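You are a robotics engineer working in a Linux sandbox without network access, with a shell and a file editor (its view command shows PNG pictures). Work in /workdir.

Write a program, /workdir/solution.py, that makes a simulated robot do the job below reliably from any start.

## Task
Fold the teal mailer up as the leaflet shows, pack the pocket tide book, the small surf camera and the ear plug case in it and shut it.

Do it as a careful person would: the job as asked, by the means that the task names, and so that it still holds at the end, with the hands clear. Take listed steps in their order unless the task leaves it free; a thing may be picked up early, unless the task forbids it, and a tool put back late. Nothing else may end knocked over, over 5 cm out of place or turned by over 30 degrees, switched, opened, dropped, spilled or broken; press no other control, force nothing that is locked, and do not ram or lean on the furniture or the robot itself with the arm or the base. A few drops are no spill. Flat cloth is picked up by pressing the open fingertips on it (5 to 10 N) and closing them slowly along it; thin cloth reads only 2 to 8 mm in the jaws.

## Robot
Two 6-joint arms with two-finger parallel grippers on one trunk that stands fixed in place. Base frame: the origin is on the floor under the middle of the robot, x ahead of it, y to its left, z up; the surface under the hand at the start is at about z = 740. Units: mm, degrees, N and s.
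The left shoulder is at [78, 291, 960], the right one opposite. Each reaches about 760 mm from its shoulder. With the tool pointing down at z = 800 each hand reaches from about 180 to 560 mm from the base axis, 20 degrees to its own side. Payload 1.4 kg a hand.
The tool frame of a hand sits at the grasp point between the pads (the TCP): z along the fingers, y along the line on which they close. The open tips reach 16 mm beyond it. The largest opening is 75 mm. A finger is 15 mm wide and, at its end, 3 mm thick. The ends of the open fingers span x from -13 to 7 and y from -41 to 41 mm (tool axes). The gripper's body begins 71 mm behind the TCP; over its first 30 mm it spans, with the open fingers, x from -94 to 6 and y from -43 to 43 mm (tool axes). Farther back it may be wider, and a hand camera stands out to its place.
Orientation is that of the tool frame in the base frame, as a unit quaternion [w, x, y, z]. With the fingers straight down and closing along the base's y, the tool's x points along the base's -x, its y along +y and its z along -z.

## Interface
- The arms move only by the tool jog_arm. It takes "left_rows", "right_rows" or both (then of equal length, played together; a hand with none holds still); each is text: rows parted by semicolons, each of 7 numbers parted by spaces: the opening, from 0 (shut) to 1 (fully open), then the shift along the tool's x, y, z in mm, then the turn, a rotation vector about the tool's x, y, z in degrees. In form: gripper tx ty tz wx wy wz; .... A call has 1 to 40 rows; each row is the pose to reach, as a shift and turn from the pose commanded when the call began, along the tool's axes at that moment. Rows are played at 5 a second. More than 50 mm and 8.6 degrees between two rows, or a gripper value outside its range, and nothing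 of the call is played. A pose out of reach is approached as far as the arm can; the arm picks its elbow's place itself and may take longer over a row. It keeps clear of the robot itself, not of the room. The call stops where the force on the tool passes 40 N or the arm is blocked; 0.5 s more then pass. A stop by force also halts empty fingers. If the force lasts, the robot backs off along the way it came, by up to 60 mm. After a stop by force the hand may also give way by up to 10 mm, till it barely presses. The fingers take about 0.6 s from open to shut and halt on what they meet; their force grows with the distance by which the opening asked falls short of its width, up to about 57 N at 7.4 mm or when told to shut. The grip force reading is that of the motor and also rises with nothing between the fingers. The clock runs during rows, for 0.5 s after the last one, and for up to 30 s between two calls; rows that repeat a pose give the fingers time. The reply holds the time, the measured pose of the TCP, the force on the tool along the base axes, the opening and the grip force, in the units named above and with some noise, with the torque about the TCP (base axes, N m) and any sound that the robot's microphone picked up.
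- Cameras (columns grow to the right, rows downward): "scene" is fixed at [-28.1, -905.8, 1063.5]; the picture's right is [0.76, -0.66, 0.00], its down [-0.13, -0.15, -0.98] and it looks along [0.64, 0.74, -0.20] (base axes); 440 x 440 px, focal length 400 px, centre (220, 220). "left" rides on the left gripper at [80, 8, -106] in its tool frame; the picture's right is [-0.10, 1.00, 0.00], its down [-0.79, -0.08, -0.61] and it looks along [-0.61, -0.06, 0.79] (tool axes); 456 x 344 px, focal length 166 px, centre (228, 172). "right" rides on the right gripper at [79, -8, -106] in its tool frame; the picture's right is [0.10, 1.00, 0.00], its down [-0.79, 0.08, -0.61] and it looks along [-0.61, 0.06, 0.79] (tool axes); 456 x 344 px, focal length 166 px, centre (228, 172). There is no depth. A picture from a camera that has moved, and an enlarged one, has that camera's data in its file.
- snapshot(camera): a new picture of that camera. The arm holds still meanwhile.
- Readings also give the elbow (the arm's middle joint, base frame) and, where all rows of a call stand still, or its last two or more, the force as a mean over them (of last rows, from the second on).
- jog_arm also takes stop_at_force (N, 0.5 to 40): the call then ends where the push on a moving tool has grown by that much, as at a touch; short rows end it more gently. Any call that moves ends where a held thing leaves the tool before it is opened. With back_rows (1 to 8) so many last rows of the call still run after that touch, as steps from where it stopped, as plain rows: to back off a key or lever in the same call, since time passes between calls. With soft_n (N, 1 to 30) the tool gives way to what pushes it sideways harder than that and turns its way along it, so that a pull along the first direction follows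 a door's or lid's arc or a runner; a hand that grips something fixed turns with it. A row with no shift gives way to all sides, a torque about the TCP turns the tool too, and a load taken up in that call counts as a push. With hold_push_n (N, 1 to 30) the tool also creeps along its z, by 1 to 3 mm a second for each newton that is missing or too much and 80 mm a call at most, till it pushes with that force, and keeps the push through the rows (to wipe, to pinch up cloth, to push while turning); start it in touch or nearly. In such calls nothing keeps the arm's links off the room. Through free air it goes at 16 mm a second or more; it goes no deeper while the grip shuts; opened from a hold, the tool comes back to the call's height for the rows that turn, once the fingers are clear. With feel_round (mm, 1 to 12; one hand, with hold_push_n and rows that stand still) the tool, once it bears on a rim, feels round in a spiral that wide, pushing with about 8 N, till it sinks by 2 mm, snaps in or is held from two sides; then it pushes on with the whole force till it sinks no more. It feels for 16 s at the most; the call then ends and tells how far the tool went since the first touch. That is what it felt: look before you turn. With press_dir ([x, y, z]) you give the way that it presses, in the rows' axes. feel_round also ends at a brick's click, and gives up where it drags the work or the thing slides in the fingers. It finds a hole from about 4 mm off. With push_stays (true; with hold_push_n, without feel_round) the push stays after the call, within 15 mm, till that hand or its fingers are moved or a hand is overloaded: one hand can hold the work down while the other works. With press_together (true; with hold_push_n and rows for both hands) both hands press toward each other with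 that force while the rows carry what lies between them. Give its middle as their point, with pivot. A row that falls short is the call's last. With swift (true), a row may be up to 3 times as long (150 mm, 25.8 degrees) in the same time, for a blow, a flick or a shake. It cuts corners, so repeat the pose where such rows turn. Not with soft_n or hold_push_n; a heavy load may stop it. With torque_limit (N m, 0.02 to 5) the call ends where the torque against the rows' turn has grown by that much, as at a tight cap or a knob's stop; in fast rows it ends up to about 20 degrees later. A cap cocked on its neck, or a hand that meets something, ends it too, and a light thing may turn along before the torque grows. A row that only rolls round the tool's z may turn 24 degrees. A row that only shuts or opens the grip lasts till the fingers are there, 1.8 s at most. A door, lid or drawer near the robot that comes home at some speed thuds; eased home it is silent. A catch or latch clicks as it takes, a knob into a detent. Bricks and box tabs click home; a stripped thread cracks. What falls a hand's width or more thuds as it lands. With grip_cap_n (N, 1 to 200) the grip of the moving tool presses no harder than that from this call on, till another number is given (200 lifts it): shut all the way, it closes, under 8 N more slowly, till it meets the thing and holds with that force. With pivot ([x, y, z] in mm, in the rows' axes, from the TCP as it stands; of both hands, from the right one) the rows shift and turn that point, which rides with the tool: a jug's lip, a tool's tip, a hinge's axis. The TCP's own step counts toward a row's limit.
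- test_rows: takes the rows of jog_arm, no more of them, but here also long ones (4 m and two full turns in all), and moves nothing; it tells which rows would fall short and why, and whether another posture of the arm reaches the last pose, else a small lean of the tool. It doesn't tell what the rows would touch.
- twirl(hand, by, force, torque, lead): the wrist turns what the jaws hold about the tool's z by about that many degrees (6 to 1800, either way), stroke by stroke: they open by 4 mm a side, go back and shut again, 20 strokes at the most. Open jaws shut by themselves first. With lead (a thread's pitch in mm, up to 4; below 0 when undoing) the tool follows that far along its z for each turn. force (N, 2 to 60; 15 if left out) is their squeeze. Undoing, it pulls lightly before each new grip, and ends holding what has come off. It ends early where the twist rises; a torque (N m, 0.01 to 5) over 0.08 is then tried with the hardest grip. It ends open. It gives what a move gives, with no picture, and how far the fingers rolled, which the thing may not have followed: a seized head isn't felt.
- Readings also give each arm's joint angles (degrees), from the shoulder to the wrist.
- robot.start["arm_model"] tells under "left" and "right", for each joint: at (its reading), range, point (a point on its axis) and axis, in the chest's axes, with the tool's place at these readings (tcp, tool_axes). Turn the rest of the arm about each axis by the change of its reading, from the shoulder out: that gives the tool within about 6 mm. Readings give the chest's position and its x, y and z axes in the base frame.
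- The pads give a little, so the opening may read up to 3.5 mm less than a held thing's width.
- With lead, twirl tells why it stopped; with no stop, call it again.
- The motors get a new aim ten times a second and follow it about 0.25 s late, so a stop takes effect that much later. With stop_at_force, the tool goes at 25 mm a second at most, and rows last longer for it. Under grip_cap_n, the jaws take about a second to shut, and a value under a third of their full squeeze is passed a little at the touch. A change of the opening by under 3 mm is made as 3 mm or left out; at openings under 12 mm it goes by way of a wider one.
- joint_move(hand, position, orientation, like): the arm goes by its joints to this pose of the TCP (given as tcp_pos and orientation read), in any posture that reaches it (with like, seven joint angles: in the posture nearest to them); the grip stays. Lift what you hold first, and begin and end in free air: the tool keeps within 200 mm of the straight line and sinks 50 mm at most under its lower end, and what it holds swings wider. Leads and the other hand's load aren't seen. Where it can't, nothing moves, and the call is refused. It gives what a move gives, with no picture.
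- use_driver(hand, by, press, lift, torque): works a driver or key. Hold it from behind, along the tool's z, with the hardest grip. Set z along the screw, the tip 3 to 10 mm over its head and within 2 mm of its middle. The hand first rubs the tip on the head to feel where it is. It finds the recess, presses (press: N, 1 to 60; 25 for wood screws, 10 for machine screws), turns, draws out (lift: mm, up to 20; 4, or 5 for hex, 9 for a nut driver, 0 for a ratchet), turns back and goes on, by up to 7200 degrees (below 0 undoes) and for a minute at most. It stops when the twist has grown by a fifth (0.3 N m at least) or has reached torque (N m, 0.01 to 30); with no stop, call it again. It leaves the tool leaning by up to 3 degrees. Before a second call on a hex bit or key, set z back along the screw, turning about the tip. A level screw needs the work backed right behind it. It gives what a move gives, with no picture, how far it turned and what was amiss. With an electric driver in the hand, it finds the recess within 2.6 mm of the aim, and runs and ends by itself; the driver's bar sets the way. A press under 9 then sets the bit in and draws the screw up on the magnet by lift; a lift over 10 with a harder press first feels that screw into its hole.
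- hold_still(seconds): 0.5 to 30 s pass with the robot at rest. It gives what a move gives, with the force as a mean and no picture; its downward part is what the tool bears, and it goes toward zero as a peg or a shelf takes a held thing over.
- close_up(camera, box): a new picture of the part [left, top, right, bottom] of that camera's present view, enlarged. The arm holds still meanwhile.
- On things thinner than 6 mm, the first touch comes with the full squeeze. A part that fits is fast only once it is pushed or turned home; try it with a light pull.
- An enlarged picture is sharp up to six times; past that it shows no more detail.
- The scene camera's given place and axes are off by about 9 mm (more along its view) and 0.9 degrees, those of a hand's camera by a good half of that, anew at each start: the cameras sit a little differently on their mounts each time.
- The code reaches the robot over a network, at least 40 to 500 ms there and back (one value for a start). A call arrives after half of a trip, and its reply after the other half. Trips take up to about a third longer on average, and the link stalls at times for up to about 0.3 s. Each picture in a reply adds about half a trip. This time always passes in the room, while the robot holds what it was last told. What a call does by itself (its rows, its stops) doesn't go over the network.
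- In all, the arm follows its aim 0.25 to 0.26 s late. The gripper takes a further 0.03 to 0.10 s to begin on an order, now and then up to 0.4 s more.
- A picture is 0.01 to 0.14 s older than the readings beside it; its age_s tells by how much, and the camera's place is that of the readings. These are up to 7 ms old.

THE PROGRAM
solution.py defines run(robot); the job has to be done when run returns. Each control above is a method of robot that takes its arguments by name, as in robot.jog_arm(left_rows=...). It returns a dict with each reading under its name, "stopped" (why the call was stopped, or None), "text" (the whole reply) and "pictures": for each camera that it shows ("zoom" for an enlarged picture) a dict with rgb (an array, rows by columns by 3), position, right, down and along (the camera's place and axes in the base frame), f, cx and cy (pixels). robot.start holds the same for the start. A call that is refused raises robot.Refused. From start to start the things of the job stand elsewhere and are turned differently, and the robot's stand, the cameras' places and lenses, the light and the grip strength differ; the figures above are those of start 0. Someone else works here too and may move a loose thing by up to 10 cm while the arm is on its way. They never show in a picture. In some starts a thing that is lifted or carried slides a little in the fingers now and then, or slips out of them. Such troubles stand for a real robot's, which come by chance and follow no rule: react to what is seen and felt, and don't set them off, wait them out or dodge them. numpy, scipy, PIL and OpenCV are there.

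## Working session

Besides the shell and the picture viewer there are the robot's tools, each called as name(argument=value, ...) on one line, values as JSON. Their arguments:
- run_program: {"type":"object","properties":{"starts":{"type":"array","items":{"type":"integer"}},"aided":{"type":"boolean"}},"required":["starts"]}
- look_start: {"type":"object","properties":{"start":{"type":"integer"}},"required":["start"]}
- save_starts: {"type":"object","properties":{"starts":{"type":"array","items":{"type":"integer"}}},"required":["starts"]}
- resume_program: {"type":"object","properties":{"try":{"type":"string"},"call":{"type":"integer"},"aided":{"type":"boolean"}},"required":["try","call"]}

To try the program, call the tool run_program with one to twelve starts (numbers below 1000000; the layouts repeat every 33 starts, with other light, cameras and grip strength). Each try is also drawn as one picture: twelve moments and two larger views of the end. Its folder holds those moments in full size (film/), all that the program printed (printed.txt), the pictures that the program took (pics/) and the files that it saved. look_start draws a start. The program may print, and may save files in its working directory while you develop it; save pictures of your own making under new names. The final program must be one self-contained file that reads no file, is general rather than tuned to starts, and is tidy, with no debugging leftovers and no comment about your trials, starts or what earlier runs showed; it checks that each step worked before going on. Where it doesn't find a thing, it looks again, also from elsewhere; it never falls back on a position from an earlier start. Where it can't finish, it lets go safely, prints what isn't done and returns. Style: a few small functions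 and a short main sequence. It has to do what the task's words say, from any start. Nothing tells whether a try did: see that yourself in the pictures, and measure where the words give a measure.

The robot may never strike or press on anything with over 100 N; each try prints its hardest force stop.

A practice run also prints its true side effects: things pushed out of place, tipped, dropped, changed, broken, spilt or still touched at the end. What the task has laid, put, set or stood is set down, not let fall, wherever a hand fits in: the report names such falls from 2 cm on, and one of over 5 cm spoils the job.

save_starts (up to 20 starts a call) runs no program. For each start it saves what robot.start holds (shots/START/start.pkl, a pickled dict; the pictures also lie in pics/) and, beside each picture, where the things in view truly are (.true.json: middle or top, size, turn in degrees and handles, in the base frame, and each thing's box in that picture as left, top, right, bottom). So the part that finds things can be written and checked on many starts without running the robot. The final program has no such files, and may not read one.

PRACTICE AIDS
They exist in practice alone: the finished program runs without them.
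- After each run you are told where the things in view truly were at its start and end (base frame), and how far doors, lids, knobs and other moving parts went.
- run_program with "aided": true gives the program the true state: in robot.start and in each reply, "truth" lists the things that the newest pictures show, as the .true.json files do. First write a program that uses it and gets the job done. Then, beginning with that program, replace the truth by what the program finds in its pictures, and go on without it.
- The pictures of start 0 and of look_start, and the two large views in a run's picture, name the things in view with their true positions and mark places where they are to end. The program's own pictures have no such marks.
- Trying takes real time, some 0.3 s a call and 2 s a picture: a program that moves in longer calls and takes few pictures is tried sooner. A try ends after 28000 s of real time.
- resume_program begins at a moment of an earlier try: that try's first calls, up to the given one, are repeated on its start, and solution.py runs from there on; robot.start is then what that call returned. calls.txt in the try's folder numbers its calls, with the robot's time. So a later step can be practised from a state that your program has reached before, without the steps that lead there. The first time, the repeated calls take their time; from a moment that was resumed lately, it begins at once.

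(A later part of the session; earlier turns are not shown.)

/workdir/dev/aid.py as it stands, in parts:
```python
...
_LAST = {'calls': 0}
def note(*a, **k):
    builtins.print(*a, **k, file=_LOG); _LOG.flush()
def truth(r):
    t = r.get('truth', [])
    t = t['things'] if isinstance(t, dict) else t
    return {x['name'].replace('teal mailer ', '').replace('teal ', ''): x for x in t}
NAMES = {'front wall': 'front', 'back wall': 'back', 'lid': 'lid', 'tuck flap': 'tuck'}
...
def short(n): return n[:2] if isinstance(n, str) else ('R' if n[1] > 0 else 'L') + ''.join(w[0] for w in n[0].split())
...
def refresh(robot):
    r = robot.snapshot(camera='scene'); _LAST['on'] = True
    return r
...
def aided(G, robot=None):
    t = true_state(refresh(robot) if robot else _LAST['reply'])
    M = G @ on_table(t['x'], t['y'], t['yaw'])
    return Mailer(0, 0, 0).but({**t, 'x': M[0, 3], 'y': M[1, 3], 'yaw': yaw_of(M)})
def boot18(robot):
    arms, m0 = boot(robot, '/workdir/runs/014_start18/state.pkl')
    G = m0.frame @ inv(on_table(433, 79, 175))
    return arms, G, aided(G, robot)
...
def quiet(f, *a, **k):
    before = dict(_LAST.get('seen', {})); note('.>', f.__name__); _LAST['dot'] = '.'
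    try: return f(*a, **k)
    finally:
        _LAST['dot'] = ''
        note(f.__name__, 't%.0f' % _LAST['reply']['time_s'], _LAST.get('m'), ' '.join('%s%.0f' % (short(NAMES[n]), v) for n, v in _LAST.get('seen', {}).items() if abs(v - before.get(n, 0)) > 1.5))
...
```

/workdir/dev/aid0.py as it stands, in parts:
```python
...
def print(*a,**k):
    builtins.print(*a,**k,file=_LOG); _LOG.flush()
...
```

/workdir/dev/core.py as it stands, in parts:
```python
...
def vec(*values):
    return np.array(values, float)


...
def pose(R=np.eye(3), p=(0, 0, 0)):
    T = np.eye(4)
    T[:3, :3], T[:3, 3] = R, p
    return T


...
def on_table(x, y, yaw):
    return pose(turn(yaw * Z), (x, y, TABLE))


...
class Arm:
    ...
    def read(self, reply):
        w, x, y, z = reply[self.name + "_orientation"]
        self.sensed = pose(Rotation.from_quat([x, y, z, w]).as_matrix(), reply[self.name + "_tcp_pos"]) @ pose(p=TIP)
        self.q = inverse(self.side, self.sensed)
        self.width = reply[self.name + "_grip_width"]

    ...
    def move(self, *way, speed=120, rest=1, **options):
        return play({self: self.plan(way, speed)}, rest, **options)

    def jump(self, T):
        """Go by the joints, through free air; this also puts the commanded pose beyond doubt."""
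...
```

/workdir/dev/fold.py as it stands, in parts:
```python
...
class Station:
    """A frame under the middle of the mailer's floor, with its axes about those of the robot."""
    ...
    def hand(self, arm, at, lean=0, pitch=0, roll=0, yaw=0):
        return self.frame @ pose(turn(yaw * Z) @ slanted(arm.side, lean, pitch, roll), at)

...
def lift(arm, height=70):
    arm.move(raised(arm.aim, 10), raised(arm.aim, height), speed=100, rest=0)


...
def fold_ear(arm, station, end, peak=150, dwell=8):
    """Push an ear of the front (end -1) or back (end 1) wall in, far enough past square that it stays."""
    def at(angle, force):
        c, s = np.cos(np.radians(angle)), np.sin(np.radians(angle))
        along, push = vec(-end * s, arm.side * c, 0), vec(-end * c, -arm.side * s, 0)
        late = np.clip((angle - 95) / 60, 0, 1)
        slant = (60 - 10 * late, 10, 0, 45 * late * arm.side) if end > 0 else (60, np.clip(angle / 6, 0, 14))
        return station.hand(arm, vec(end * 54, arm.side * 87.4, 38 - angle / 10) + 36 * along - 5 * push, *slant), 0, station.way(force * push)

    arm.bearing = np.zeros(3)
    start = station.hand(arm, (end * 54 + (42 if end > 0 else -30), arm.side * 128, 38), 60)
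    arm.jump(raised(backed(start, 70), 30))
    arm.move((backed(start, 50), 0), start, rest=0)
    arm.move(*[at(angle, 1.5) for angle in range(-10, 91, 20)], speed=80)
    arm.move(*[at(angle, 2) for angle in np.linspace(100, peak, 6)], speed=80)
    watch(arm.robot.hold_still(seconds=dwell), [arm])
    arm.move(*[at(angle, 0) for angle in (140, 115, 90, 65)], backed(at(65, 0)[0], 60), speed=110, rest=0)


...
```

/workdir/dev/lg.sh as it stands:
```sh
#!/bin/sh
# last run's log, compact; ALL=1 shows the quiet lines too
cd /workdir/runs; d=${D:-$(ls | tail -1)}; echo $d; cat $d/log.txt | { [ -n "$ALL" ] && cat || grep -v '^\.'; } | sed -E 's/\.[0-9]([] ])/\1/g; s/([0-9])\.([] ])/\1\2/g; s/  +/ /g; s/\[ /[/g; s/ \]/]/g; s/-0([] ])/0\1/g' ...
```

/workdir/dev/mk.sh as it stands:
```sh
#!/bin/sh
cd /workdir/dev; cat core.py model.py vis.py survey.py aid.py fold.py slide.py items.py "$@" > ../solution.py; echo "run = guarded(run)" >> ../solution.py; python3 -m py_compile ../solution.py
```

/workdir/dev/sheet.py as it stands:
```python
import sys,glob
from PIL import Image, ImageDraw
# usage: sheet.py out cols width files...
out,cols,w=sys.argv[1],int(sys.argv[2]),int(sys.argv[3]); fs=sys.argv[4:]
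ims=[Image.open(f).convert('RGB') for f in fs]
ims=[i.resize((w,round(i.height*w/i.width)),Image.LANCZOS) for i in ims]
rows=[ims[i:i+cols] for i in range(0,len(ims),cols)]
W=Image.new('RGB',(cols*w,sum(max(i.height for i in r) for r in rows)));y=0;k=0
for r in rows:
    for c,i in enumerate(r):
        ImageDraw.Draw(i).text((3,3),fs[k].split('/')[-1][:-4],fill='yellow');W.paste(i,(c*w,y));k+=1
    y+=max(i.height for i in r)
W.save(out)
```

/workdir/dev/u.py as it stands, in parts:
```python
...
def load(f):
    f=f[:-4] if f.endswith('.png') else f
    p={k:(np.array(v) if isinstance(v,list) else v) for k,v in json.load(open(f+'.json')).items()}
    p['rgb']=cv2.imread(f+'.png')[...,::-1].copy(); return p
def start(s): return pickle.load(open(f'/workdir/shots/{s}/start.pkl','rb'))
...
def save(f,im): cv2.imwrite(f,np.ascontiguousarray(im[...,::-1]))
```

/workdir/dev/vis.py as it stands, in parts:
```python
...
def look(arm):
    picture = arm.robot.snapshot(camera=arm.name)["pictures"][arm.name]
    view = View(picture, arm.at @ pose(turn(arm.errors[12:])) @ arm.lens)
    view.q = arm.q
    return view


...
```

```bash
cd /workdir/dev; W=200 ./lg.sh 30; cd ../runs/$(ls ../runs | tail -1)/pics; python3 ../../../dev/sheet.py /workdir/v/a.png 3 450 *zoom.png *left.png
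```

```text
051_start18
hold_floor t381 [403 -3 -90 0] fr84 ba84 Rfe94 Rbe86 Lfe94 Lbe42
under -13.87473036226828 18.34577927101818
roll_wall t411 [403 -3 -90 0] Rbe90 Ro90 Ri15
release_floor t416 [403 -3 -90 0] Ri14
t417 l[436 153 872] e[0 0 2] F[-6 2 -1] w0
t419 l[437 153 872] e[0 0 2] F[2 0 0] w75
t422 r[444 -65 787] e[-3 3 -5] F[-1 -2 2] w54 Ri23
t423 r[445 -70 767] e[-3 1 -4] F[-1 1 3] w43 Ri47
t425 r[448 -74 764] e[0 4 -1] F[0 1 1] w20 M(405 5 -89 t0) Rfe89 Ri81 |stopped in row 4 (right hand): the held thing left the tool; the commanded pose is now the measured one
t426 r[449 -74 764] e[0 4 -1] F[0 0 2] w19 Ri83
t428 r[448 -79 765] e[0 5 0] F[0 1 -1] w12 Rt70 Ri105 |stopped in row 4 (right hand): the held thing left the tool; the commanded pose is now the measured one
t429 r[449 -79 765] e[0 4 0] F[1 2 -2] w12 M(406 3 -89 t0)
t431 r[452 -78 764] e[3 5 6] F[-2 0 5] w12 M(408 5 -89 t0)
t433 r[452 -78 761] e[3 5 7] F[-2 0 8] w12
t435 r[451 -79 755] e[3 5 1] F[0 0 9] w12 Ri107
t436 r[450 -80 754] e[1 3 0] F[0 0 16] w12
t438 r[447 -82 751] e[-1 1 -2] F[0 0 22] w12
t440 r[444 -84 747] e[-3 0 -6] F[2 0 25] w12
t443 r[445 -84 761] e[-3 0 -4] F[-1 0 -3] w11 M(402 -3 -89 t2)
t445 r[445 -84 761] e[-3 0 -4] F[1 0 -2] w40 M(402 -2 -89 t0)
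```

```bash
cd /workdir/runs; grep -il "click\|sound\|heard" */log.txt */printed.txt */calls.txt | head; ls 051_start18; tail -3 051_start18/calls.txt; head -c 1500 051_start18/pics/$(ls 051_start18/pics | grep left.json | tail -1); python3 -c "
import pickle;d=pickle.load(open('/workdir/shots/0/start.pkl','rb'));print(d.keys());print(d['text'][-600:])"
```

```text
calls.txt
film
film.png
log.txt
pics
printed.txt
solution.py
216 444.7 s jog_arm
217 444.8 s snapshot
218 445.2 s close_up
{"position": [408.6, 243.7, 975.8], "right": [0.9637, 0.2571, -0.0716], "down": [0.2229, -0.6275, 0.7461], "along": [0.1469, -0.735, -0.662], "f": 165.5, "cx": 228.0, "cy": 172.0, "age_s": 0.013}dict_keys(['stopped', 'text', 'time_s', 'left_tcp_pos', 'left_orientation', 'left_wrist_force', 'left_wrist_torque', 'left_grip_width', 'left_gripper_force', 'left_joint angles', 'left_elbow', 'right_tcp_pos', 'right_orientation', 'right_wrist_force', 'right_wrist_torque', 'right_grip_width', 'right_gripper_force', 'right_joint angles', 'right_elbow', 'chest position', 'chest axes', 'pictures', 'arm_model'])
-0.4, 0.1]
left_wrist_torque: [-0.04, -0.03, -0.05]
left_grip_width: 75.0
left_gripper_force: 0.0
left_joint angles: [27.9, 11.0, 0.0, 82.7, 85.7, 89.2, 27.7]
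left_elbow: [122.1, 267.1, 1219.0]
right_tcp_pos: [321.7, -85.9, 953.6]
right_orientation: [0.001, -0.003, 1.0, 0.008]
right_wrist_force: [0.8, -0.3, 0.6]
right_wrist_torque: [-0.03, -0.04, 0.02]
right_grip_width: 75.0
right_gripper_force: 0.1
right_joint angles: [34.7, 22.0, 0.0, 84.3, 73.2, 89.3, 34.5]
right_elbow: [158.0, -232.1, 1204.9]
chest position: [-0.0, 0.1, 960.0]
chest axes: [[1.0, 0.0, 0.0], [0.0, 1.0, 0.0], [0.0, 0.0, 1.0]]
```

View /workdir/v/a.png

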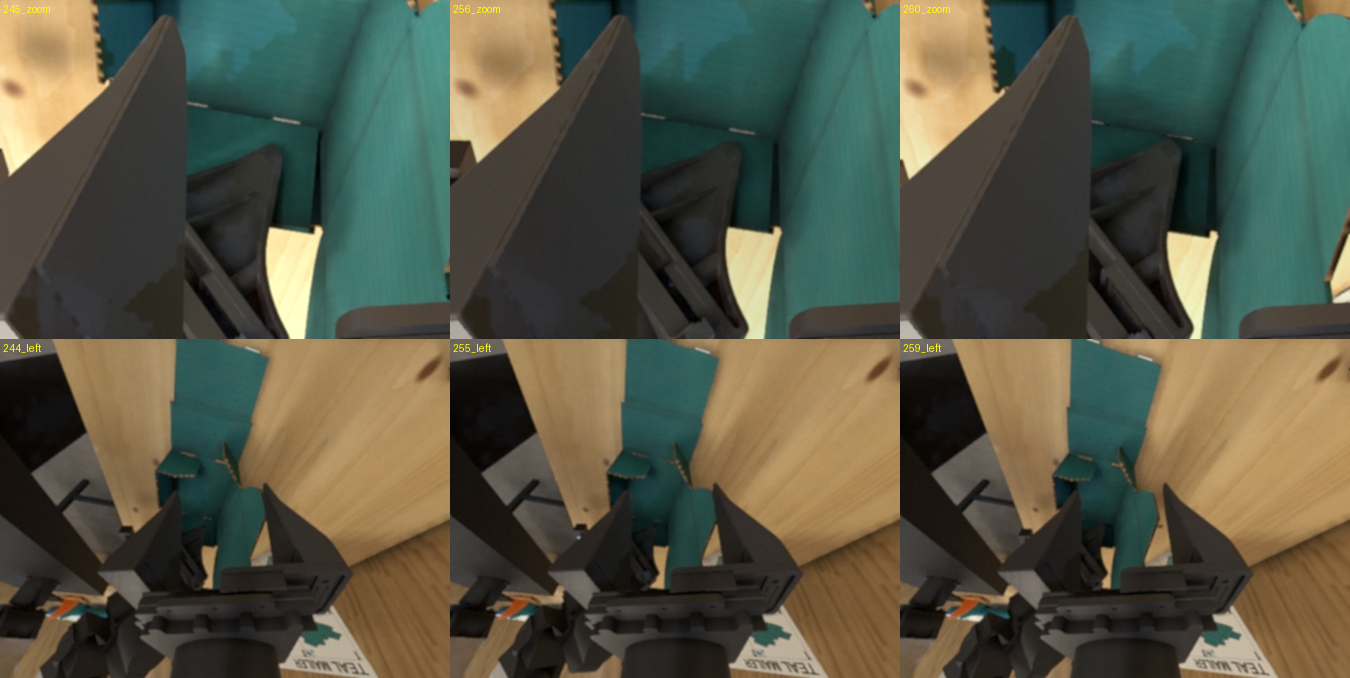

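```bash
cd /workdir/runs; python3 - <<'E'
from PIL import Image
import numpy as np
fs=[('047_start18/pics/244_zoom.png',(.62,.46,.86,.70)),('047_start18/pics/249_zoom.png',(.58,.48,.82,.72)),('047_start18/pics/255_zoom.png',(.58,.48,.82,.72)),
('051_start18/pics/245_zoom.png',(.54,.26,.74,.46)),('051_start18/pics/256_zoom.png',(.55,.29,.75,.49)),('051_start18/pics/260_zoom.png',(.53,.31,.73,.51))]
W=Image.new('RGB',(1350,680))
for k,(f,b) in enumerate(fs):
    i=Image.open(f).convert('RGB'); w,h=i.size
    c=i.crop((int(b[0]*w),int(b[1]*h),int(b[2]*w),int(b[3]*h))).resize((450,340),Image.BICUBIC)
    c=Image.fromarray((255*(np.asarray(c)/255.)**.55).astype(np.uint8))
    W.paste(c,(450*(k%3),340*(k//3)))
W.save('/workdir/v/a.png')
E
```

```text
(no output)
```

View /workdir/v/a.png

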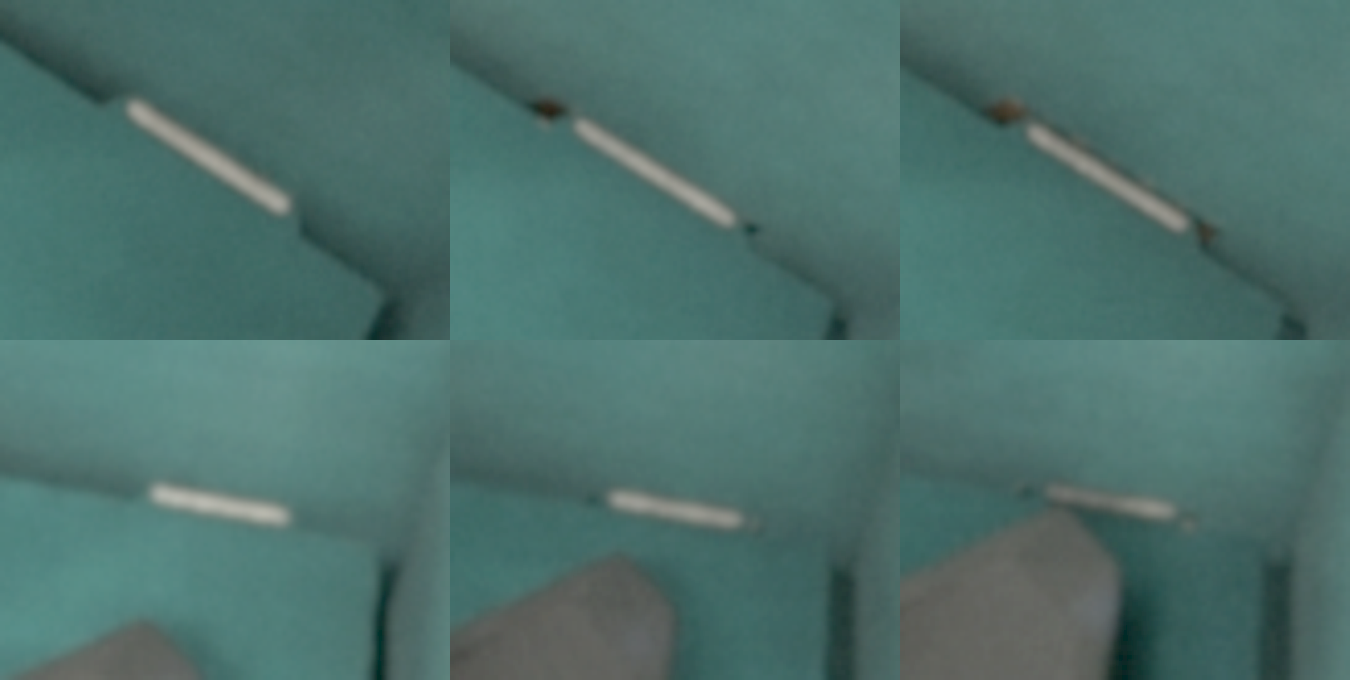

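```bash
cd /workdir/dev; cat >> aid.py <<'E'
def angles(robot, *names, tag=''):
    r = robot.snapshot(camera='scene'); T = truth(r)
    note(tag, ' '.join('%s%.1f' % (short(NAMES[n]), T[n]['now']) for n in NAMES if n in T and short(NAMES[n]) in names), [l for l in r['text'].split('\n') if 'ound' in l or 'lick' in l])
E
cat > e24.py <<'E'
def run(robot):
    arms, G, m = boot18(robot); L, R = arms
    arm = R; side = -1; R.opening = 40
    A = lambda tag: angles(robot, 'Ro', 'Rt', 'Ri', tag=tag)
    quiet(lift, R, 90); quiet(park, L); A('free')
    def press():
        S = Station(aided(G, robot))
        T = lambda z: S.hand(R, (0, -72, z), 35, 0, 90)
        R.jump(T(110)); R.move((T(76), 0))
        for z, f in ((64, 2), (62, 8), (62, 15), (62, 22)):
            R.move((T(z), 0, -f * Z), speed=18, rest=3); A('press')
        lift(R, 50); A('after')
    press()
    S = Station(aided(G, robot))
    J = lambda z: S.hand(R, (0, -87.4, z), 0, 25)
    R.jump(J(90)); R.move((J(85), 40)); R.move((J(10), 40), speed=60)
    for o in (14, 11, 0, 11, 40):
        R.move((J(10), o), rest=8); A('o%d' % o)
    quiet(lift, R, 90)
    press()
    note(sorted(_LAST['reply'].keys()))
E
./mk.sh e24.py
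```

```text
(no output)
```

resume_program(try="051_start18", call=218, aided=true)

```text
start 18: the program ran to its end; ended at 457 s after 12 calls; force stops 0; side effects: none; picture: runs/052_start18/film.png
truly, at the start (base frame, mm): teal mailer middle [433.0, 79.0, 741.0], turned 175.0 degrees; pocket tide book middle [633.0, 312.0, 748.0], turned 135.0 degrees; teal mailer inside top [432.0, 75.0, 743.0], turned 175.0 degrees; small surf camera middle [420.0, -291.0, 752.0], turned 172.0 degrees; ear plug case middle [297.0, 305.0, 749.0], turned -176.0 degrees; teal mailer right back ear middle [315.0, 4.0, 741.0], turned to 0.0 degrees (shut 90.0, open 0.0); teal mailer right lid wing middle [316.0, -82.0, 741.0], turned to 0.0 degrees (shut 90.0, open 0.0); teal mailer right wall top middle [276.0, 92.0, 741.0], turned to -0.0 degrees (shut 90.0, open 0.0); teal mailer right inner wall middle [242.0, 95.0, 741.0], turned to -0.0 degrees (shut 90.0, open 0.0); teal mailer right outer wall middle [311.0, 89.0, 741.0], turned to -0.0 degrees (shut 90.0, open 0.0); teal mailer right front ear middle [329.0, 172.0, 741.0], turned to -0.0 degrees (shut 90.0, open 0.0); teal mailer back wall middle [426.0, -7.0, 741.0], turned to -0.0 degrees (shut 90.0, open 0.0); teal mailer lid middle [418.0, -90.0, 741.0], turned to -0.0 degrees (shut 90.0, open 0.0); teal mailer front wall middle [440.0, 164.0, 741.0], turned to 0.0 degrees (shut 90.0, open 0.0); teal mailer tuck flap middle [412.0, -170.0, 741.0], turned to -0.0 degrees (shut 90.0, open 0.0); teal mailer left lid wing middle [521.0, -99.0, 741.0], turned to 0.0 degrees (shut 90.0, open 0.0)
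truly, at the end (base frame, mm): teal mailer middle [397.0, -17.0, 741.0], turned -87.0 degrees; pocket tide book middle [633.0, 312.0, 748.0], turned 135.0 degrees; teal mailer inside top [401.0, -17.0, 743.0], turned -87.0 degrees; ear plug case middle [320.0, 633.0, 749.0], turned -178.0 degrees; teal mailer right wall top middle [402.0, -105.0, 806.0], turned to 69.7 degrees (shut 90.0, open 0.0); teal mailer right inner wall middle [402.0, -100.0, 776.0], turned to 107.6 degrees (shut 90.0, open 0.0); teal mailer right outer wall middle [402.0, -108.0, 773.0], turned to 89.7 degrees (shut 90.0, open 0.0); teal mailer right front ear middle [369.0, -107.0, 774.0], turned to 89.5 degrees (shut 90.0, open 0.0); teal mailer right back ear middle [435.0, -103.0, 774.0], turned to 89.5 degrees (shut 90.0, open 0.0); teal mailer front wall middle [340.0, -20.0, 773.0], turned to 84.6 degrees (shut 90.0, open 0.0); teal mailer back wall middle [454.0, -14.0, 773.0], turned to 84.8 degrees (shut 90.0, open 0.0); teal mailer right lid wing middle [467.0, -116.0, 857.0], turned to 1.3 degrees (shut 90.0, open 0.0); teal mailer lid middle [461.0, -14.0, 857.0], turned to 0.2 degrees (shut 90.0, open 0.0); teal mailer left front ear middle [359.0, 67.0, 774.0], turned to 93.7 degrees (shut 90.0, open 0.0); teal mailer tuck flap middle [468.0, -13.0, 936.0], turned to 0.9 degrees (shut 90.0, open 0.0); teal mailer left back ear middle [432.0, 90.0, 773.0], turned to 41.9 degrees (shut 90.0, open 0.0)
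truly, parts that move: teal mailer right back ear turns from 90 (shut) to 0 (open) degrees: 0 at the start, 0 to 90 on the way, 89.5 at the end; teal mailer right lid wing turns from 90 (shut) to 0 (open) degrees: 0 at the start, 0 to 1.4 on the way, 1.3 at the end; teal mailer right wall top turns from 90 (shut) to 0 (open) degrees: -0 at the start, -0 to 93.7 on the way, 69.7 at the end; teal mailer right inner wall turns from 90 (shut) to 0 (open) degrees: -0 at the start, -0 to 107.8 on the way, 107.6 at the end; teal mailer right outer wall turns from 90 (shut) to 0 (open) degrees: -0 at the start, -0 to 90.4 on the way, 89.7 at the end; teal mailer right front ear turns from 90 (shut) to 0 (open) degrees: -0 at the start, -0 to 94.5 on the way, 89.5 at the end; teal mailer back wall turns from 90 (shut) to 0 (open) degrees: -0 at the start, -0 to 84.9 on the way, 84.8 at the end; teal mailer lid turns from 90 (shut) to 0 (open) degrees: -0 at the start, -0 to 0.2 on the way, 0.2 at the end
ERR Trouble('a move was stopped: stopped in row 4 (right hand): the arm was blocked (forearm on something outside); the commanded pose is now the measured one')
```

```bash
cd /workdir/runs; d=$(ls | tail -1); grep -v '^\.' $d/log.txt | sed -E 's/  +/ /g' | cut -c1-170 | tail -60
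```

```text
lift t447 [402. -2. -89. 0.] ba85 Rfe90 Rbe90 Ro90 Rt70 Ri108 Lbe42
park t448 [402. -2. -89. 0.] fr85
free Ro89.7 Rt69.7 Ri107.7 []
t450 r[418.8 -67.9 852. ] e[-1.8 0.1 2. ] F[-5. -0. -2.] w40 Lfe94
t452 r[418.4 -68.4 812.9] e[-2.2 -0.4 -3.1] F[1. 1. 0.] w0
t454 r[414.7 -70.5 796.9] e[-5.9 -2.5 -7.1] F[-0. 0. 3.] w0
press Ro89.7 Rt69.6 Ri107.7 []
t456 r[415.2 -70.3 793. ] e[-5.4 -2.3 -9. ] F[-1. 1. 7.] w0
press Ro89.7 Rt69.7 Ri107.6 []
t457 r[414.9 -73.8 781.7] e[0. 0. 0.] F[-1. 0. -0.] w0 M(397 -17 -87 t0) |the right forearm leant on something, up to 12 N |stopped in row 4 (right hand): the arm was blo
st):
 File "solution.py", line 606, in run
 try: f(robot)
 ~^^^^^^^
 File "solution.py", line 880, in run
 press()
 ~~~~~^^
 File "solution.py", line 878, in press
 R.move((T(z), 0, -f * Z), speed=18, rest=3); A('press')
 ~~~~~~^^^^^^^^^^^^^^^^^^^^^^^^^^^^^^^^^^^^^
 File "solution.py", line 193, in move
 return play({self: self.plan(way, speed)}, rest, **options)
 File "solution.py", line 227, in play
 raise Trouble(f"a move was stopped: {stop or 'out of reach'}") from watch(reply, list(plans))
<run_path>.Trouble: a move was stopped: stopped in row 4 (right hand): the arm was blocked (forearm on something outside); the commanded pose is now the measured one
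```

```bash
cd /workdir/dev; python3 - <<'E'
s=open('e24.py').read()
s=s.replace("S.hand(R, (0, -72, z), 35, 0, 90)","S.hand(R, (-10, -85, z), 0, 15, 90)").replace("((64, 2), (62, 8), (62, 15), (62, 22))","((68, 2), (67, 8), (67, 15), (67, 22))").replace("T(76)","T(78)")
open('e24.py','w').write(s)
E
./mk.sh e24.py
```

```text
(no output)
```

resume_program(try="051_start18", call=218, aided=true)

```text
start 18: the program ran to its end; ended at 497 s after 45 calls; force stops 0; side effects: lost mailer left dust is still touched; lost mailer right side is still touched; lost mailer right inner is still touched; lost mailer left inner is still touched; picture: runs/053_start18/film.png
truly, at the start (base frame, mm): teal mailer middle [433.0, 79.0, 741.0], turned 175.0 degrees; pocket tide book middle [633.0, 312.0, 748.0], turned 135.0 degrees; teal mailer inside top [432.0, 75.0, 743.0], turned 175.0 degrees; small surf camera middle [420.0, -291.0, 752.0], turned 172.0 degrees; ear plug case middle [297.0, 305.0, 749.0], turned -176.0 degrees; teal mailer right back ear middle [315.0, 4.0, 741.0], turned to 0.0 degrees (shut 90.0, open 0.0); teal mailer right lid wing middle [316.0, -82.0, 741.0], turned to 0.0 degrees (shut 90.0, open 0.0); teal mailer right wall top middle [276.0, 92.0, 741.0], turned to -0.0 degrees (shut 90.0, open 0.0); teal mailer right inner wall middle [242.0, 95.0, 741.0], turned to -0.0 degrees (shut 90.0, open 0.0); teal mailer right outer wall middle [311.0, 89.0, 741.0], turned to -0.0 degrees (shut 90.0, open 0.0); teal mailer right front ear middle [329.0, 172.0, 741.0], turned to -0.0 degrees (shut 90.0, open 0.0); teal mailer back wall middle [426.0, -7.0, 741.0], turned to -0.0 degrees (shut 90.0, open 0.0); teal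 mailer lid middle [418.0, -90.0, 741.0], turned to -0.0 degrees (shut 90.0, open 0.0); teal mailer front wall middle [440.0, 164.0, 741.0], turned to 0.0 degrees (shut 90.0, open 0.0); teal mailer tuck flap middle [412.0, -170.0, 741.0], turned to -0.0 degrees (shut 90.0, open 0.0); teal mailer left lid wing middle [521.0, -99.0, 741.0], turned to 0.0 degrees (shut 90.0, open 0.0)
truly, at the end (base frame, mm): teal mailer middle [319.0, -117.0, 808.0], turned 5.0 degrees; pocket tide book middle [633.0, 312.0, 748.0], turned 135.0 degrees; teal mailer right front ear middle [392.0, -114.0, 875.0], turned to 89.5 degrees (shut 90.0, open 0.0); teal mailer right inner wall middle [391.0, -88.0, 855.0], turned to 103.5 degrees (shut 90.0, open 0.0); teal mailer right outer wall middle [398.0, -89.0, 855.0], turned to 89.7 degrees (shut 90.0, open 0.0); teal mailer right wall top middle [386.0, -69.0, 878.0], turned to 76.8 degrees (shut 90.0, open 0.0); teal mailer right back ear middle [398.0, -64.0, 834.0], turned to 89.5 degrees (shut 90.0, open 0.0); teal mailer front wall middle [305.0, -141.0, 866.0], turned to 86.0 degrees (shut 90.0, open 0.0); teal mailer right lid wing middle [394.0, 13.0, 881.0], turned to 1.2 degrees (shut 90.0, open 0.0); teal mailer back wall middle [316.0, -53.0, 796.0], turned to 85.6 degrees (shut 90.0, open 0.0); teal mailer lid middle [295.0, 4.0, 854.0], turned to 0.4 degrees (shut 90.0, open 0.0); teal mailer left front ear middle [225.0, -130.0, 830.0], turned to 93.4 degrees (shut 90.0, open 0.0); teal mailer tuck flap middle [275.0, 58.0, 910.0], turned to 0.8 degrees (shut 90.0, open 0.0); teal mailer left back ear middle [213.0, -75.0, 779.0], turned to 41.8 degrees (shut 90.0, open 0.0); teal mailer left outer wall middle [201.0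, -129.0, 775.0], turned to -3.4 degrees (shut 90.0, open 0.0); teal mailer left lid wing middle [196.0, -5.0, 828.0], turned to 0.5 degrees (shut 90.0, open 0.0)
truly, parts that move: teal mailer right back ear turns from 90 (shut) to 0 (open) degrees: 0 at the start, 0 to 90 on the way, 89.5 at the end; teal mailer right lid wing turns from 90 (shut) to 0 (open) degrees: 0 at the start, 0 to 1.3 on the way, 1.2 at the end; teal mailer right wall top turns from 90 (shut) to 0 (open) degrees: -0 at the start, -0 to 80.9 on the way, 76.8 at the end; teal mailer right inner wall turns from 90 (shut) to 0 (open) degrees: -0 at the start, -0 to 113.2 on the way, 103.5 at the end; teal mailer right outer wall turns from 90 (shut) to 0 (open) degrees: -0 at the start, -0 to 90.5 on the way, 89.7 at the end; teal mailer right front ear turns from 90 (shut) to 0 (open) degrees: -0 at the start, -0 to 90 on the way, 89.5 at the end; teal mailer back wall turns from 90 (shut) to 0 (open) degrees: -0 at the start, -0 to 85.6 on the way, 85.6 at the end; teal mailer lid turns from 90 (shut) to 0 (open) degrees: -0 at the start, -0.9 to 0.8 on the way, 0.4 at the end
```

```bash
cd /workdir/runs; d=$(ls | tail -1); grep -v '^\.' $d/log.txt | sed -E 's/  +/ /g' | cut -c1-170 | tail -60
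```

```text
lift t447 [402. -2. -89. 0.] ba85 Rfe90 Rbe90 Ro90 Rt70 Ri108 Lfe94 Lbe42
park t448 [402. -2. -89. 0.] fr85
free Ro89.7 Rt69.7 Ri107.7 []
t450 r[412.3 -84.7 852.7] e[ 1.3 -3.4 2.7] F[ 1. -0. -1.] w40
t451 r[411.1 -84.7 815.3] e[ 0.1 -3.4 -2.7] F[1. 1. 0.] w0
t453 r[409.1 -85.5 808.8] e[-1.9 -4.1 0.8] F[-1. -0. 7.] w0
press Ro89.7 Rt70.0 Ri107.4 []
t456 r[408.4 -85.4 808.3] e[-2.6 -4.1 1.3] F[-1. -2. 12.] w0
press Ro89.7 Rt70.2 Ri107.0 []
t458 r[408.3 -86.3 807.5] e[-2.7 -5. 0.5] F[-1. -1. 20.] w0
press Ro89.7 Rt70.6 Ri106.7 []
t460 r[406.7 -87.1 806.3] e[-4.3 -5.8 -0.7] F[-1. -1. 26.] w0
press Ro89.7 Rt70.7 Ri106.5 []
t462 r[412.2 -83.1 858.3] e[ 1.2 -1.8 1.3] F[ 0. -0. -2.] w0
after Ro89.7 Rt69.9 Ri107.2 []
t464 r[418.6 -81.1 825.7] e[-2.5 2.3 -4.3] F[ 4. 2. -1.] w0
t465 r[418.1 -82.8 820.3] e[-3. 0.6 -4.7] F[1. 1. 2.] w40
t467 r[417.3 -82.8 748.2] e[-3.8 0.6 -1.8] F[-1. -0. 1.] w40
t470 r[417.3 -83.2 748.1] e[-3.8 0.2 -1.9] F[-0. -0. 1.] w14 M(402 0 -89 t0)
o14 Ro89.7 Rt69.9 Ri107.2 []
t473 r[417.4 -83.7 747.3] e[-3.7 -0.3 -2.7] F[-1. -1. 2.] w11
o11 Ro89.8 Rt69.5 Ri108.5 []
t475 r[417.9 -83.6 747.3] e[-3.2 -0.2 -2.7] F[-2. 0. 1.] w8 M(402 2 -89 t0) Ri111
o0 Ro90.0 Rt69.4 Ri110.7 []
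t479 r[417.9 -83.4 747.2] e[-3.2 0. -2.8] F[-1. -1. 1.] w9
o11 Ro90.0 Rt69.8 Ri110.3 []
t482 r[417.9 -83.5 747.1] e[-3.2 -0.1 -2.9] F[0. 1. 0.] w40 M(402 -13 -88 t0) Ro88 Rt67 Ri83
o40 Ro87.5 Rt67.0 Ri82.8 []
lift t483 [392. -18. -83. 26.] Rt64 Ri86
t485 r[410.4 -96. 850.1] e[0.2 1.8 0.1] F[-0. -0. 1.] w40 M(331 -119 8 t44) Ri82
t486 r[413.8 -97.3 838.9] e[ 3.6 0.5 20.9] F[ 4. 0. 16.] w9 M(318 -121 7 t43) Ro90 Rt67 Ri113 Lo-2
t488 r[414. -97.3 833.4] e[ 3.8 0.5 25.4] F[ 4. -0. 19.] w10 Rt69 Ri111
press Ro90.4 Rt68.6 Ri111.4 []
t490 r[413.4 -97.5 825.5] e[ 3.2 0.3 18.5] F[ 8. -1. 23.] w11 M(317 -120 7 t41) Rt72 Ri108
press Ro90.4 Rt71.8 Ri108.4 []
t492 r[411.2 -99.5 815.9] e[ 1. -1.8 8.9] F[11. -1. 26.] w12 M(314 -120 6 t40) Rt76 Ri104 Lo-6
press Ro90.4 Rt76.0 Ri104.3 []
t494 r[ 408.9 -101. 806.7] e[-1.3 -3.2 -0.3] F[13. -2. 28.] w14 M(310 -120 6 t39) Rt81 Ri100 Lo-9 |heard: click, click
press Ro90.5 Rt80.9 Ri99.5 []
t497 r[411.8 -96.9 855.7] e[ 1.5 0.8 -1.3] F[ 0. -1. -3.] w8 M(318 -117 5 t42) Rt77 Ri104 Lo-4
after Ro89.7 Rt76.9 Ri103.5 []
['chest axes', 'chest position', 'left_elbow', 'left_grip_width', 'left_gripper_force', 'left_joint angles', 'left_orientation', 'left_tcp_pos', 'left_wrist_force', 'left
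```

```bash
cd /workdir/dev
cat > e23.py <<'E'
def run(robot):
    arms, G, m = boot18(robot); L, R = arms
    arm = R; side = -1; station = Station(m); R.opening = 0; L.opening = 0
    A = lambda tag: angles(robot, 'Ro', 'Rt', 'Ri', tag=tag)
    def jaws(inner, opening, z, force, lean=0, x=30, pitch=45):
        return station.hand(arm, (x, side * inner, z), lean, pitch) @ pose(p=side * opening / 2 * Y), opening, -force * Z
    quiet(hold_floor, L, station)
    quiet(roll_wall, R, station); refresh(robot)
    quiet(release_floor, L, station)
    arm.move(jaws(44, 62, 60, 3, 10), jaws(45, 54, 52, 3), speed=40)
    arm.move(jaws(47, 50, 40, 3), jaws(54, 42, 32, 3), speed=30)
    arm.move(jaws(63, 32, 28, 2), jaws(72, 21, 26, 1), speed=20); A('21')
    arm.move(jaws(81, 13, 24, 0), speed=20, rest=3); A('13')
    arm.bearing = vec(4, 0, -80)
    arm.move(jaws(87.4, 0, 20, 0), speed=20, rest=6, grip_cap_n=8); A('cap')
    for z, f in ((16, 3), (15, 8), (15, 13), (14, 18), (14, 23), (13, 28)):
        arm.move(jaws(87.4, 0, z, f), speed=18, rest=3); A('f%d' % f)
    arm.move(jaws(87.4, 0, 16, 2), speed=40, rest=3); A('off')
    arm.move(jaws(67, 40, 20, 0), speed=40, rest=5, grip_cap_n=200); A('open')
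E
./mk.sh e23.py
```

```text
(no output)
```

resume_program(try="046_start18", call=176, aided=true)

```text
start 18: the program ran to its end; ended at 444 s after 44 calls; force stops 0; side effects: lost mailer right inner is still touched; picture: runs/054_start18/film.png
truly, at the start (base frame, mm): teal mailer middle [433.0, 79.0, 741.0], turned 175.0 degrees; pocket tide book middle [633.0, 312.0, 748.0], turned 135.0 degrees; teal mailer inside top [432.0, 75.0, 743.0], turned 175.0 degrees; small surf camera middle [420.0, -291.0, 752.0], turned 172.0 degrees; ear plug case middle [297.0, 305.0, 749.0], turned -176.0 degrees; teal mailer right back ear middle [315.0, 4.0, 741.0], turned to 0.0 degrees (shut 90.0, open 0.0); teal mailer right lid wing middle [316.0, -82.0, 741.0], turned to 0.0 degrees (shut 90.0, open 0.0); teal mailer right wall top middle [276.0, 92.0, 741.0], turned to -0.0 degrees (shut 90.0, open 0.0); teal mailer right inner wall middle [242.0, 95.0, 741.0], turned to -0.0 degrees (shut 90.0, open 0.0); teal mailer right outer wall middle [311.0, 89.0, 741.0], turned to -0.0 degrees (shut 90.0, open 0.0); teal mailer right front ear middle [329.0, 172.0, 741.0], turned to -0.0 degrees (shut 90.0, open 0.0); teal mailer back wall middle [426.0, -7.0, 741.0], turned to -0.0 degrees (shut 90.0, open 0.0); teal mailer lid middle [418.0, -90.0, 741.0], turned to -0.0 degrees (shut 90.0, open 0.0); teal mailer front wall middle [440.0, 164.0, 741.0], turned to 0.0 degrees (shut 90.0, open 0.0); teal mailer tuck flap middle [412.0, -170.0, 741.0], turned to -0.0 degrees (shut 90.0, open 0.0); teal mailer left lid wing middle [521.0, -99.0, 741.0], turned to 0.0 degrees (shut 90.0, open 0.0)
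truly, at the end (base frame, mm): teal mailer middle [406.0, -10.0, 741.0], turned -90.0 degrees; pocket tide book middle [633.0, 312.0, 748.0], turned 135.0 degrees; teal mailer inside top [410.0, -10.0, 743.0], turned -90.0 degrees; ear plug case middle [320.0, 633.0, 749.0], turned -178.0 degrees; teal mailer right inner wall middle [405.0, -82.0, 780.0], turned to 86.4 degrees (shut 90.0, open 0.0); teal mailer right back ear middle [438.0, -98.0, 774.0], turned to 89.2 degrees (shut 90.0, open 0.0); teal mailer right outer wall middle [405.0, -102.0, 773.0], turned to 88.0 degrees (shut 90.0, open 0.0); teal mailer right wall top middle [405.0, -99.0, 806.0], turned to 68.4 degrees (shut 90.0, open 0.0); teal mailer right front ear middle [372.0, -97.0, 774.0], turned to 89.1 degrees (shut 90.0, open 0.0); teal mailer back wall middle [463.0, -10.0, 773.0], turned to 84.7 degrees (shut 90.0, open 0.0); teal mailer right lid wing middle [469.0, -113.0, 857.0], turned to 1.3 degrees (shut 90.0, open 0.0); teal mailer front wall middle [349.0, -9.0, 773.0], turned to 84.4 degrees (shut 90.0, open 0.0); teal mailer lid middle [470.0, -10.0, 856.0], turned to 0.1 degrees (shut 90.0, open 0.0); teal mailer left front ear middle [373.0, 76.0, 774.0], turned to 93.8 degrees (shut 90.0, open 0.0); teal mailer left lid wing middle [471.0, 93.0, 857.0], turned to 0.1 degrees (shut 90.0, open 0.0); teal mailer left inner wall middle [407.0, 182.0, 742.0], turned to -0.1 degrees (shut 90.0, open 0.0)
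truly, parts that move: teal mailer right back ear turns from 90 (shut) to 0 (open) degrees: 0 at the start, 0 to 91.8 on the way, 89.2 at the end; teal mailer right lid wing turns from 90 (shut) to 0 (open) degrees: 0 at the start, 0 to 1.4 on the way, 1.3 at the end; teal mailer right wall top turns from 90 (shut) to 0 (open) degrees: -0 at the start, -0 to 93.9 on the way, 68.4 at the end; teal mailer right inner wall turns from 90 (shut) to 0 (open) degrees: -0 at the start, -0 to 110.7 on the way, 86.4 at the end; teal mailer right outer wall turns from 90 (shut) to 0 (open) degrees: -0 at the start, -0 to 90.5 on the way, 88 at the end; teal mailer right front ear turns from 90 (shut) to 0 (open) degrees: -0 at the start, -0 to 94.5 on the way, 89.1 at the end; teal mailer back wall turns from 90 (shut) to 0 (open) degrees: -0 at the start, -0 to 84.9 on the way, 84.7 at the end; teal mailer lid turns from 90 (shut) to 0 (open) degrees: -0 at the start, -0 to 0.1 on the way, 0.1 at the end
```

```bash
cd /workdir/runs; d=$(ls | tail -1); grep -v '^\.' $d/log.txt | sed -E 's/  +/ /g' | cut -c1-150 | tail -32
```

```text
hold_floor t381 [403. -3. -90. 0.] fr84 ba84 Lfe94 Lbe42 Rfe94 Rbe86
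under -16.709554319312446 21.55232875674121
roll_wall t411 [403. -3. -90. 0.] Rbe92 Ro90 Rt88 Ri14
release_floor t416 [403. -3. -90. 0.] Rt90 Ri12
t418 r[446.5 -64.8 786.9] e[-3.8 3.7 -5.1] F[-2. -1. 3.] w54 Rbe90 Rt93 Ri23
t420 r[446.7 -70.2 766.1] e[-3.7 1.3 -5.9] F[-1. 0. 2.] w43 M(404 -1 -90 t0) Ri48
t421 r[448.8 -73.7 762.9] e[-1.7 5.3 -3.1] F[-1. 1. 4.] w21 M(405 5 -89 t0) Rfe89 Rt88 Ri77
21 Ro89.0 Rt88.0 Ri76.9 []
t423 r[451.9 -73.5 764.4] e[ 1.3 10.6 0.4] F[-1. -0. 0.] w12 M(408 8 -89 t0) Rt70 Ri105 |stopped in row 3 (right hand): the held thing left the tool; 
t425 r[453.3 -77.1 764.4] e[2.7 6.9 0.4] F[0. 2. 2.] w12 M(409 6 -89 t0)
13 Ro89.6 Rt70.1 Ri105.4 []
t427 r[453.4 -77.1 764.2] e[2.8 6.8 4.2] F[-2. 0. 4.] w12
cap Ro89.6 Rt70.0 Ri105.6 []
t429 r[453.7 -77.5 762.2] e[3.1 6.4 6.2] F[-3. -0. 8.] w12
f3 Ro89.6 Rt70.0 Ri105.8 []
t431 r[453.8 -78. 758.1] e[3.3 6. 3.1] F[-1. 0. 9.] w12
f8 Ro89.6 Rt69.9 Ri106.0 []
t433 r[453.7 -78.7 755.8] e[3.2 5.2 0.8] F[-0. 0. 13.] w12
f13 Ro89.7 Rt69.8 Ri106.3 []
t435 r[452.6 -79.9 754.6] e[2.1 4. 0.6] F[-1. 1. 21.] w12
f18 Ro89.7 Rt69.9 Ri106.3 []
t437 r[450.1 -81.9 752.2] e[-0.5 2. -1.8] F[-2. -0. 25.] w12
f23 Ro89.7 Rt69.9 Ri106.4 []
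t439 r[448.4 -84.9 748.3] e[-2.2 -1. -4.7] F[-3. -2. 29.] w10 Ri109
f28 Ro90.0 Rt69.5 Ri109.0 []
t442 r[451.3 -81.8 757. ] e[0.8 2.1 1. ] F[ 1. 1. -0.] w9 M(407 3 -90 t1) Ri111
off Ro90.0 Rt69.4 Ri110.6 []
t444 r[448.2 -83.9 757.6] e[-2.4 -0.3 -2.4] F[-1. 0. -2.] w40 M(406 -10 -90 t0) Ro88 Rt68 Ri86
open Ro88.0 Rt68.4 Ri86.4 []
```

```bash
cd /workdir/dev; python3 - <<'E'
s=open('e23.py').read()
s=s.replace("""    arm.move(jaws(81, 13, 24, 0), speed=20, rest=3); A('13')
""","""    arm.move(jaws(87.4, 0, 20, 0), speed=20, rest=5); A('shut')
""").replace("rest=6, grip_cap_n=8","rest=3, grip_cap_n=7")
open('e23.py','w').write(s)
E
./mk.sh e23.py
```

```text
(no output)
```

resume_program(try="046_start18", call=176, aided=true)

```text
start 18: the program ran to its end; ended at 444 s after 44 calls; force stops 0; side effects: none; picture: runs/055_start18/film.png
truly, at the start (base frame, mm): teal mailer middle [433.0, 79.0, 741.0], turned 175.0 degrees; pocket tide book middle [633.0, 312.0, 748.0], turned 135.0 degrees; teal mailer inside top [432.0, 75.0, 743.0], turned 175.0 degrees; small surf camera middle [420.0, -291.0, 752.0], turned 172.0 degrees; ear plug case middle [297.0, 305.0, 749.0], turned -176.0 degrees; teal mailer right back ear middle [315.0, 4.0, 741.0], turned to 0.0 degrees (shut 90.0, open 0.0); teal mailer right lid wing middle [316.0, -82.0, 741.0], turned to 0.0 degrees (shut 90.0, open 0.0); teal mailer right wall top middle [276.0, 92.0, 741.0], turned to -0.0 degrees (shut 90.0, open 0.0); teal mailer right inner wall middle [242.0, 95.0, 741.0], turned to -0.0 degrees (shut 90.0, open 0.0); teal mailer right outer wall middle [311.0, 89.0, 741.0], turned to -0.0 degrees (shut 90.0, open 0.0); teal mailer right front ear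 middle [329.0, 172.0, 741.0], turned to -0.0 degrees (shut 90.0, open 0.0); teal mailer back wall middle [426.0, -7.0, 741.0], turned to -0.0 degrees (shut 90.0, open 0.0); teal mailer lid middle [418.0, -90.0, 741.0], turned to -0.0 degrees (shut 90.0, open 0.0); teal mailer front wall middle [440.0, 164.0, 741.0], turned to 0.0 degrees (shut 90.0, open 0.0); teal mailer tuck flap middle [412.0, -170.0, 741.0], turned to -0.0 degrees (shut 90.0, open 0.0); teal mailer left lid wing middle [521.0, -99.0, 741.0], turned to 0.0 degrees (shut 90.0, open 0.0)
truly, at the end (base frame, mm): teal mailer middle [407.0, -3.0, 741.0], turned -88.0 degrees; pocket tide book middle [633.0, 312.0, 748.0], turned 135.0 degrees; teal mailer inside top [411.0, -2.0, 743.0], turned -88.0 degrees; ear plug case middle [320.0, 633.0, 749.0], turned -178.0 degrees; teal mailer right inner wall middle [409.0, -86.0, 774.0], turned to 90.2 degrees (shut 90.0, open 0.0); teal mailer right outer wall middle [409.0, -94.0, 773.0], turned to 89.5 degrees (shut 90.0, open 0.0); teal mailer right back ear middle [440.0, -89.0, 772.0], turned to 89.5 degrees (shut 90.0, open 0.0); teal mailer right wall top middle [409.0, -90.0, 805.0], turned to 89.2 degrees (shut 90.0, open 0.0); teal mailer right front ear middle [378.0, -91.0, 772.0], turned to 89.5 degrees (shut 90.0, open 0.0); teal mailer back wall middle [462.0, -1.0, 773.0], turned to 88.0 degrees (shut 90.0, open 0.0); teal mailer right lid wing middle [467.0, -104.0, 857.0], turned to 1.3 degrees (shut 90.0, open 0.0); teal mailer front wall middle [352.0, -4.0, 773.0], turned to 88.0 degrees (shut 90.0, open 0.0); teal mailer lid middle [465.0, -1.0, 857.0], turned to 0.0 degrees (shut 90.0, open 0.0); teal mailer left lid wing middle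 [462.0, 102.0, 857.0], turned to 0.1 degrees (shut 90.0, open 0.0); teal mailer left front ear middle [373.0, 82.0, 772.0], turned to 93.6 degrees (shut 90.0, open 0.0); teal mailer left inner wall middle [402.0, 189.0, 742.0], turned to -0.1 degrees (shut 90.0, open 0.0)
truly, parts that move: teal mailer right back ear turns from 90 (shut) to 0 (open) degrees: 0 at the start, 0 to 91.6 on the way, 89.5 at the end; teal mailer right lid wing turns from 90 (shut) to 0 (open) degrees: 0 at the start, 0 to 1.4 on the way, 1.3 at the end; teal mailer right wall top turns from 90 (shut) to 0 (open) degrees: -0 at the start, -0 to 93.8 on the way, 89.2 at the end; teal mailer right inner wall turns from 90 (shut) to 0 (open) degrees: -0 at the start, -0 to 110.6 on the way, 90.2 at the end; teal mailer right outer wall turns from 90 (shut) to 0 (open) degrees: -0 at the start, -0 to 90.5 on the way, 89.5 at the end; teal mailer right front ear turns from 90 (shut) to 0 (open) degrees: -0 at the start, -0 to 94.5 on the way, 89.5 at the end; teal mailer back wall turns from 90 (shut) to 0 (open) degrees: -0 at the start, -0 to 88 on the way, 88 at the end; teal mailer lid turns from 90 (shut) to 0 (open) degrees: -0 at the start, -0 to -0 on the way, 0 at the end
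```

```bash
cd /workdir/runs; d=$(ls | tail -1); grep -v '^\.' $d/log.txt | sed -E 's/  +/ /g' | cut -c1-150 | tail -21
```

```text
21 Ro89.4 Rt71.5 Ri102.5 []
t425 r[448.7 -78.5 760.4] e[-1.9 5.4 0.4] F[-2. 2. 5.] w8 M(407 6 -89 t0) Rt70 Ri111
shut Ro90.0 Rt69.5 Ri110.6 []
t427 r[449. -78.5 760.5] e[-1.6 5.4 0.5] F[-1. 1. 5.] w9
cap Ro90.0 Rt69.6 Ri110.4 []
t429 r[450.4 -78.9 760. ] e[-0.1 5.1 4. ] F[-3. -1. 9.] w9 M(409 6 -89 t0)
f3 Ro89.9 Rt70.6 Ri109.5 []
t431 r[449.5 -80.4 754. ] e[-1.1 3.5 -1. ] F[-1. 1. 9.] w9 fr87 ba87 Rt80 Ri100 |heard: click, click
f8 Ro89.7 Rt80.5 Ri99.9 []
t433 r[449.2 -81. 753.5] e[-1.4 3. -1.5] F[-2. -0. 14.] w9
f13 Ro89.7 Rt80.5 Ri99.9 []
t435 r[449.1 -81.7 752.2] e[-1.5 2.2 -1.8] F[-3. 1. 20.] w9 Rt85 Ri95
f18 Ro89.6 Rt85.1 Ri95.3 []
t437 r[446. -84.7 748.8] e[-4.6 -0.8 -5.2] F[-2. 1. 26.] w9 Rt90 Ri90
f23 Ro89.6 Rt90.3 Ri90.1 []
t438 r[444.1 -86.7 745.2] e[-6.4 -2.8 -7.8] F[-2. 0. 30.] w9
f28 Ro89.6 Rt90.3 Ri90.1 []
t442 r[448.4 -81.9 753.6] e[-2.1 2.1 -2.4] F[ 1. 1. -1.] w9 M(407 2 -89 t0)
off Ro89.6 Rt90.3 Ri90.1 []
t444 r[447.2 -82.8 757.2] e[-3.3 0.8 -2.8] F[ 0. -0. -2.] w40 M(407 -3 -88 t0)
open Ro89.5 Rt89.2 Ri90.2 []
```

```bash
cd /workdir/dev
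python3 - <<'E'
s=open('fold.py').read()
s=s.replace("38 - angle / 10)","np.interp(angle, (0, 90, 150), (21, 30, 24)))").replace("arm.side * 128, 38), 60)","arm.side * 128, 24), 60)")
s+='''

def lock_wall(arm, station):
    """Close the jaws round a side wall, and press on its top with the palm till the tabs click into the floor."""
    def jaws(inner, opening, z, force, lean=0):
        T = station.hand(arm, (30, arm.side * inner, z), lean, 45) @ pose(p=arm.side * opening / 2 * Y)
        return T, opening, -force * Z

    arm.move(jaws(44, 62, 60, 3, 10), jaws(45, 54, 52, 3), speed=40)
    arm.move(jaws(47, 50, 40, 3), jaws(54, 42, 32, 3), speed=30)
    arm.move(jaws(63, 32, 28, 2), jaws(72, 21, 26, 1), speed=20)
    arm.bearing = vec(4, 0, -80)
    for _ in range(3):
        heard = arm.move(jaws(87.4, 0, 22, 0), speed=20, rest=5, grip_cap_n=200)["text"]
        heard += arm.move(jaws(87.4, 0, 22, 0), rest=2, grip_cap_n=7)["text"]
        heard += arm.move(jaws(87.4, 0, 15, 8), jaws(87.4, 0, 14, 23), speed=18, rest=4)["text"]
        arm.move(jaws(87.4, 0, 16, 2), speed=40)
        if "click" in heard:
            break
    arm.move((arm.at, 30), rest=3, grip_cap_n=200)
    arm.bearing = np.zeros(3)
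    lift(arm, 80)
'''
open('fold.py','w').write(s)
E
cat > e21.py <<'E'
def run(robot):
    arms, G, m = boot18(robot); L, R = arms
    L.opening = 0; quiet(park, R)
    B = on_table(415, 0, -90)
    quiet(set_mailer, L, m, B)
    L.move(Station(aided(G)).hand(L, (-90, 150, 150), 20, 20))
    for arm in arms:
        quiet(park, arm); S = Station(aided(G, robot))
        quiet(hold_floor, arm.other, S)
        for end in (-1, 1):
            quiet(fold_ear, arm, S, end)
        quiet(erect_back, arm, S)
        quiet(roll_wall, arm, S); refresh(robot)
        quiet(release_floor, arm.other, S)
        quiet(lock_wall, arm, S)
        quiet(park, arm)
    quiet(set_mailer, L, aided(G, robot), B); quiet(park, L)
    look(L); look(R)
E
./mk.sh e21.py
```

```text
(no output)
```

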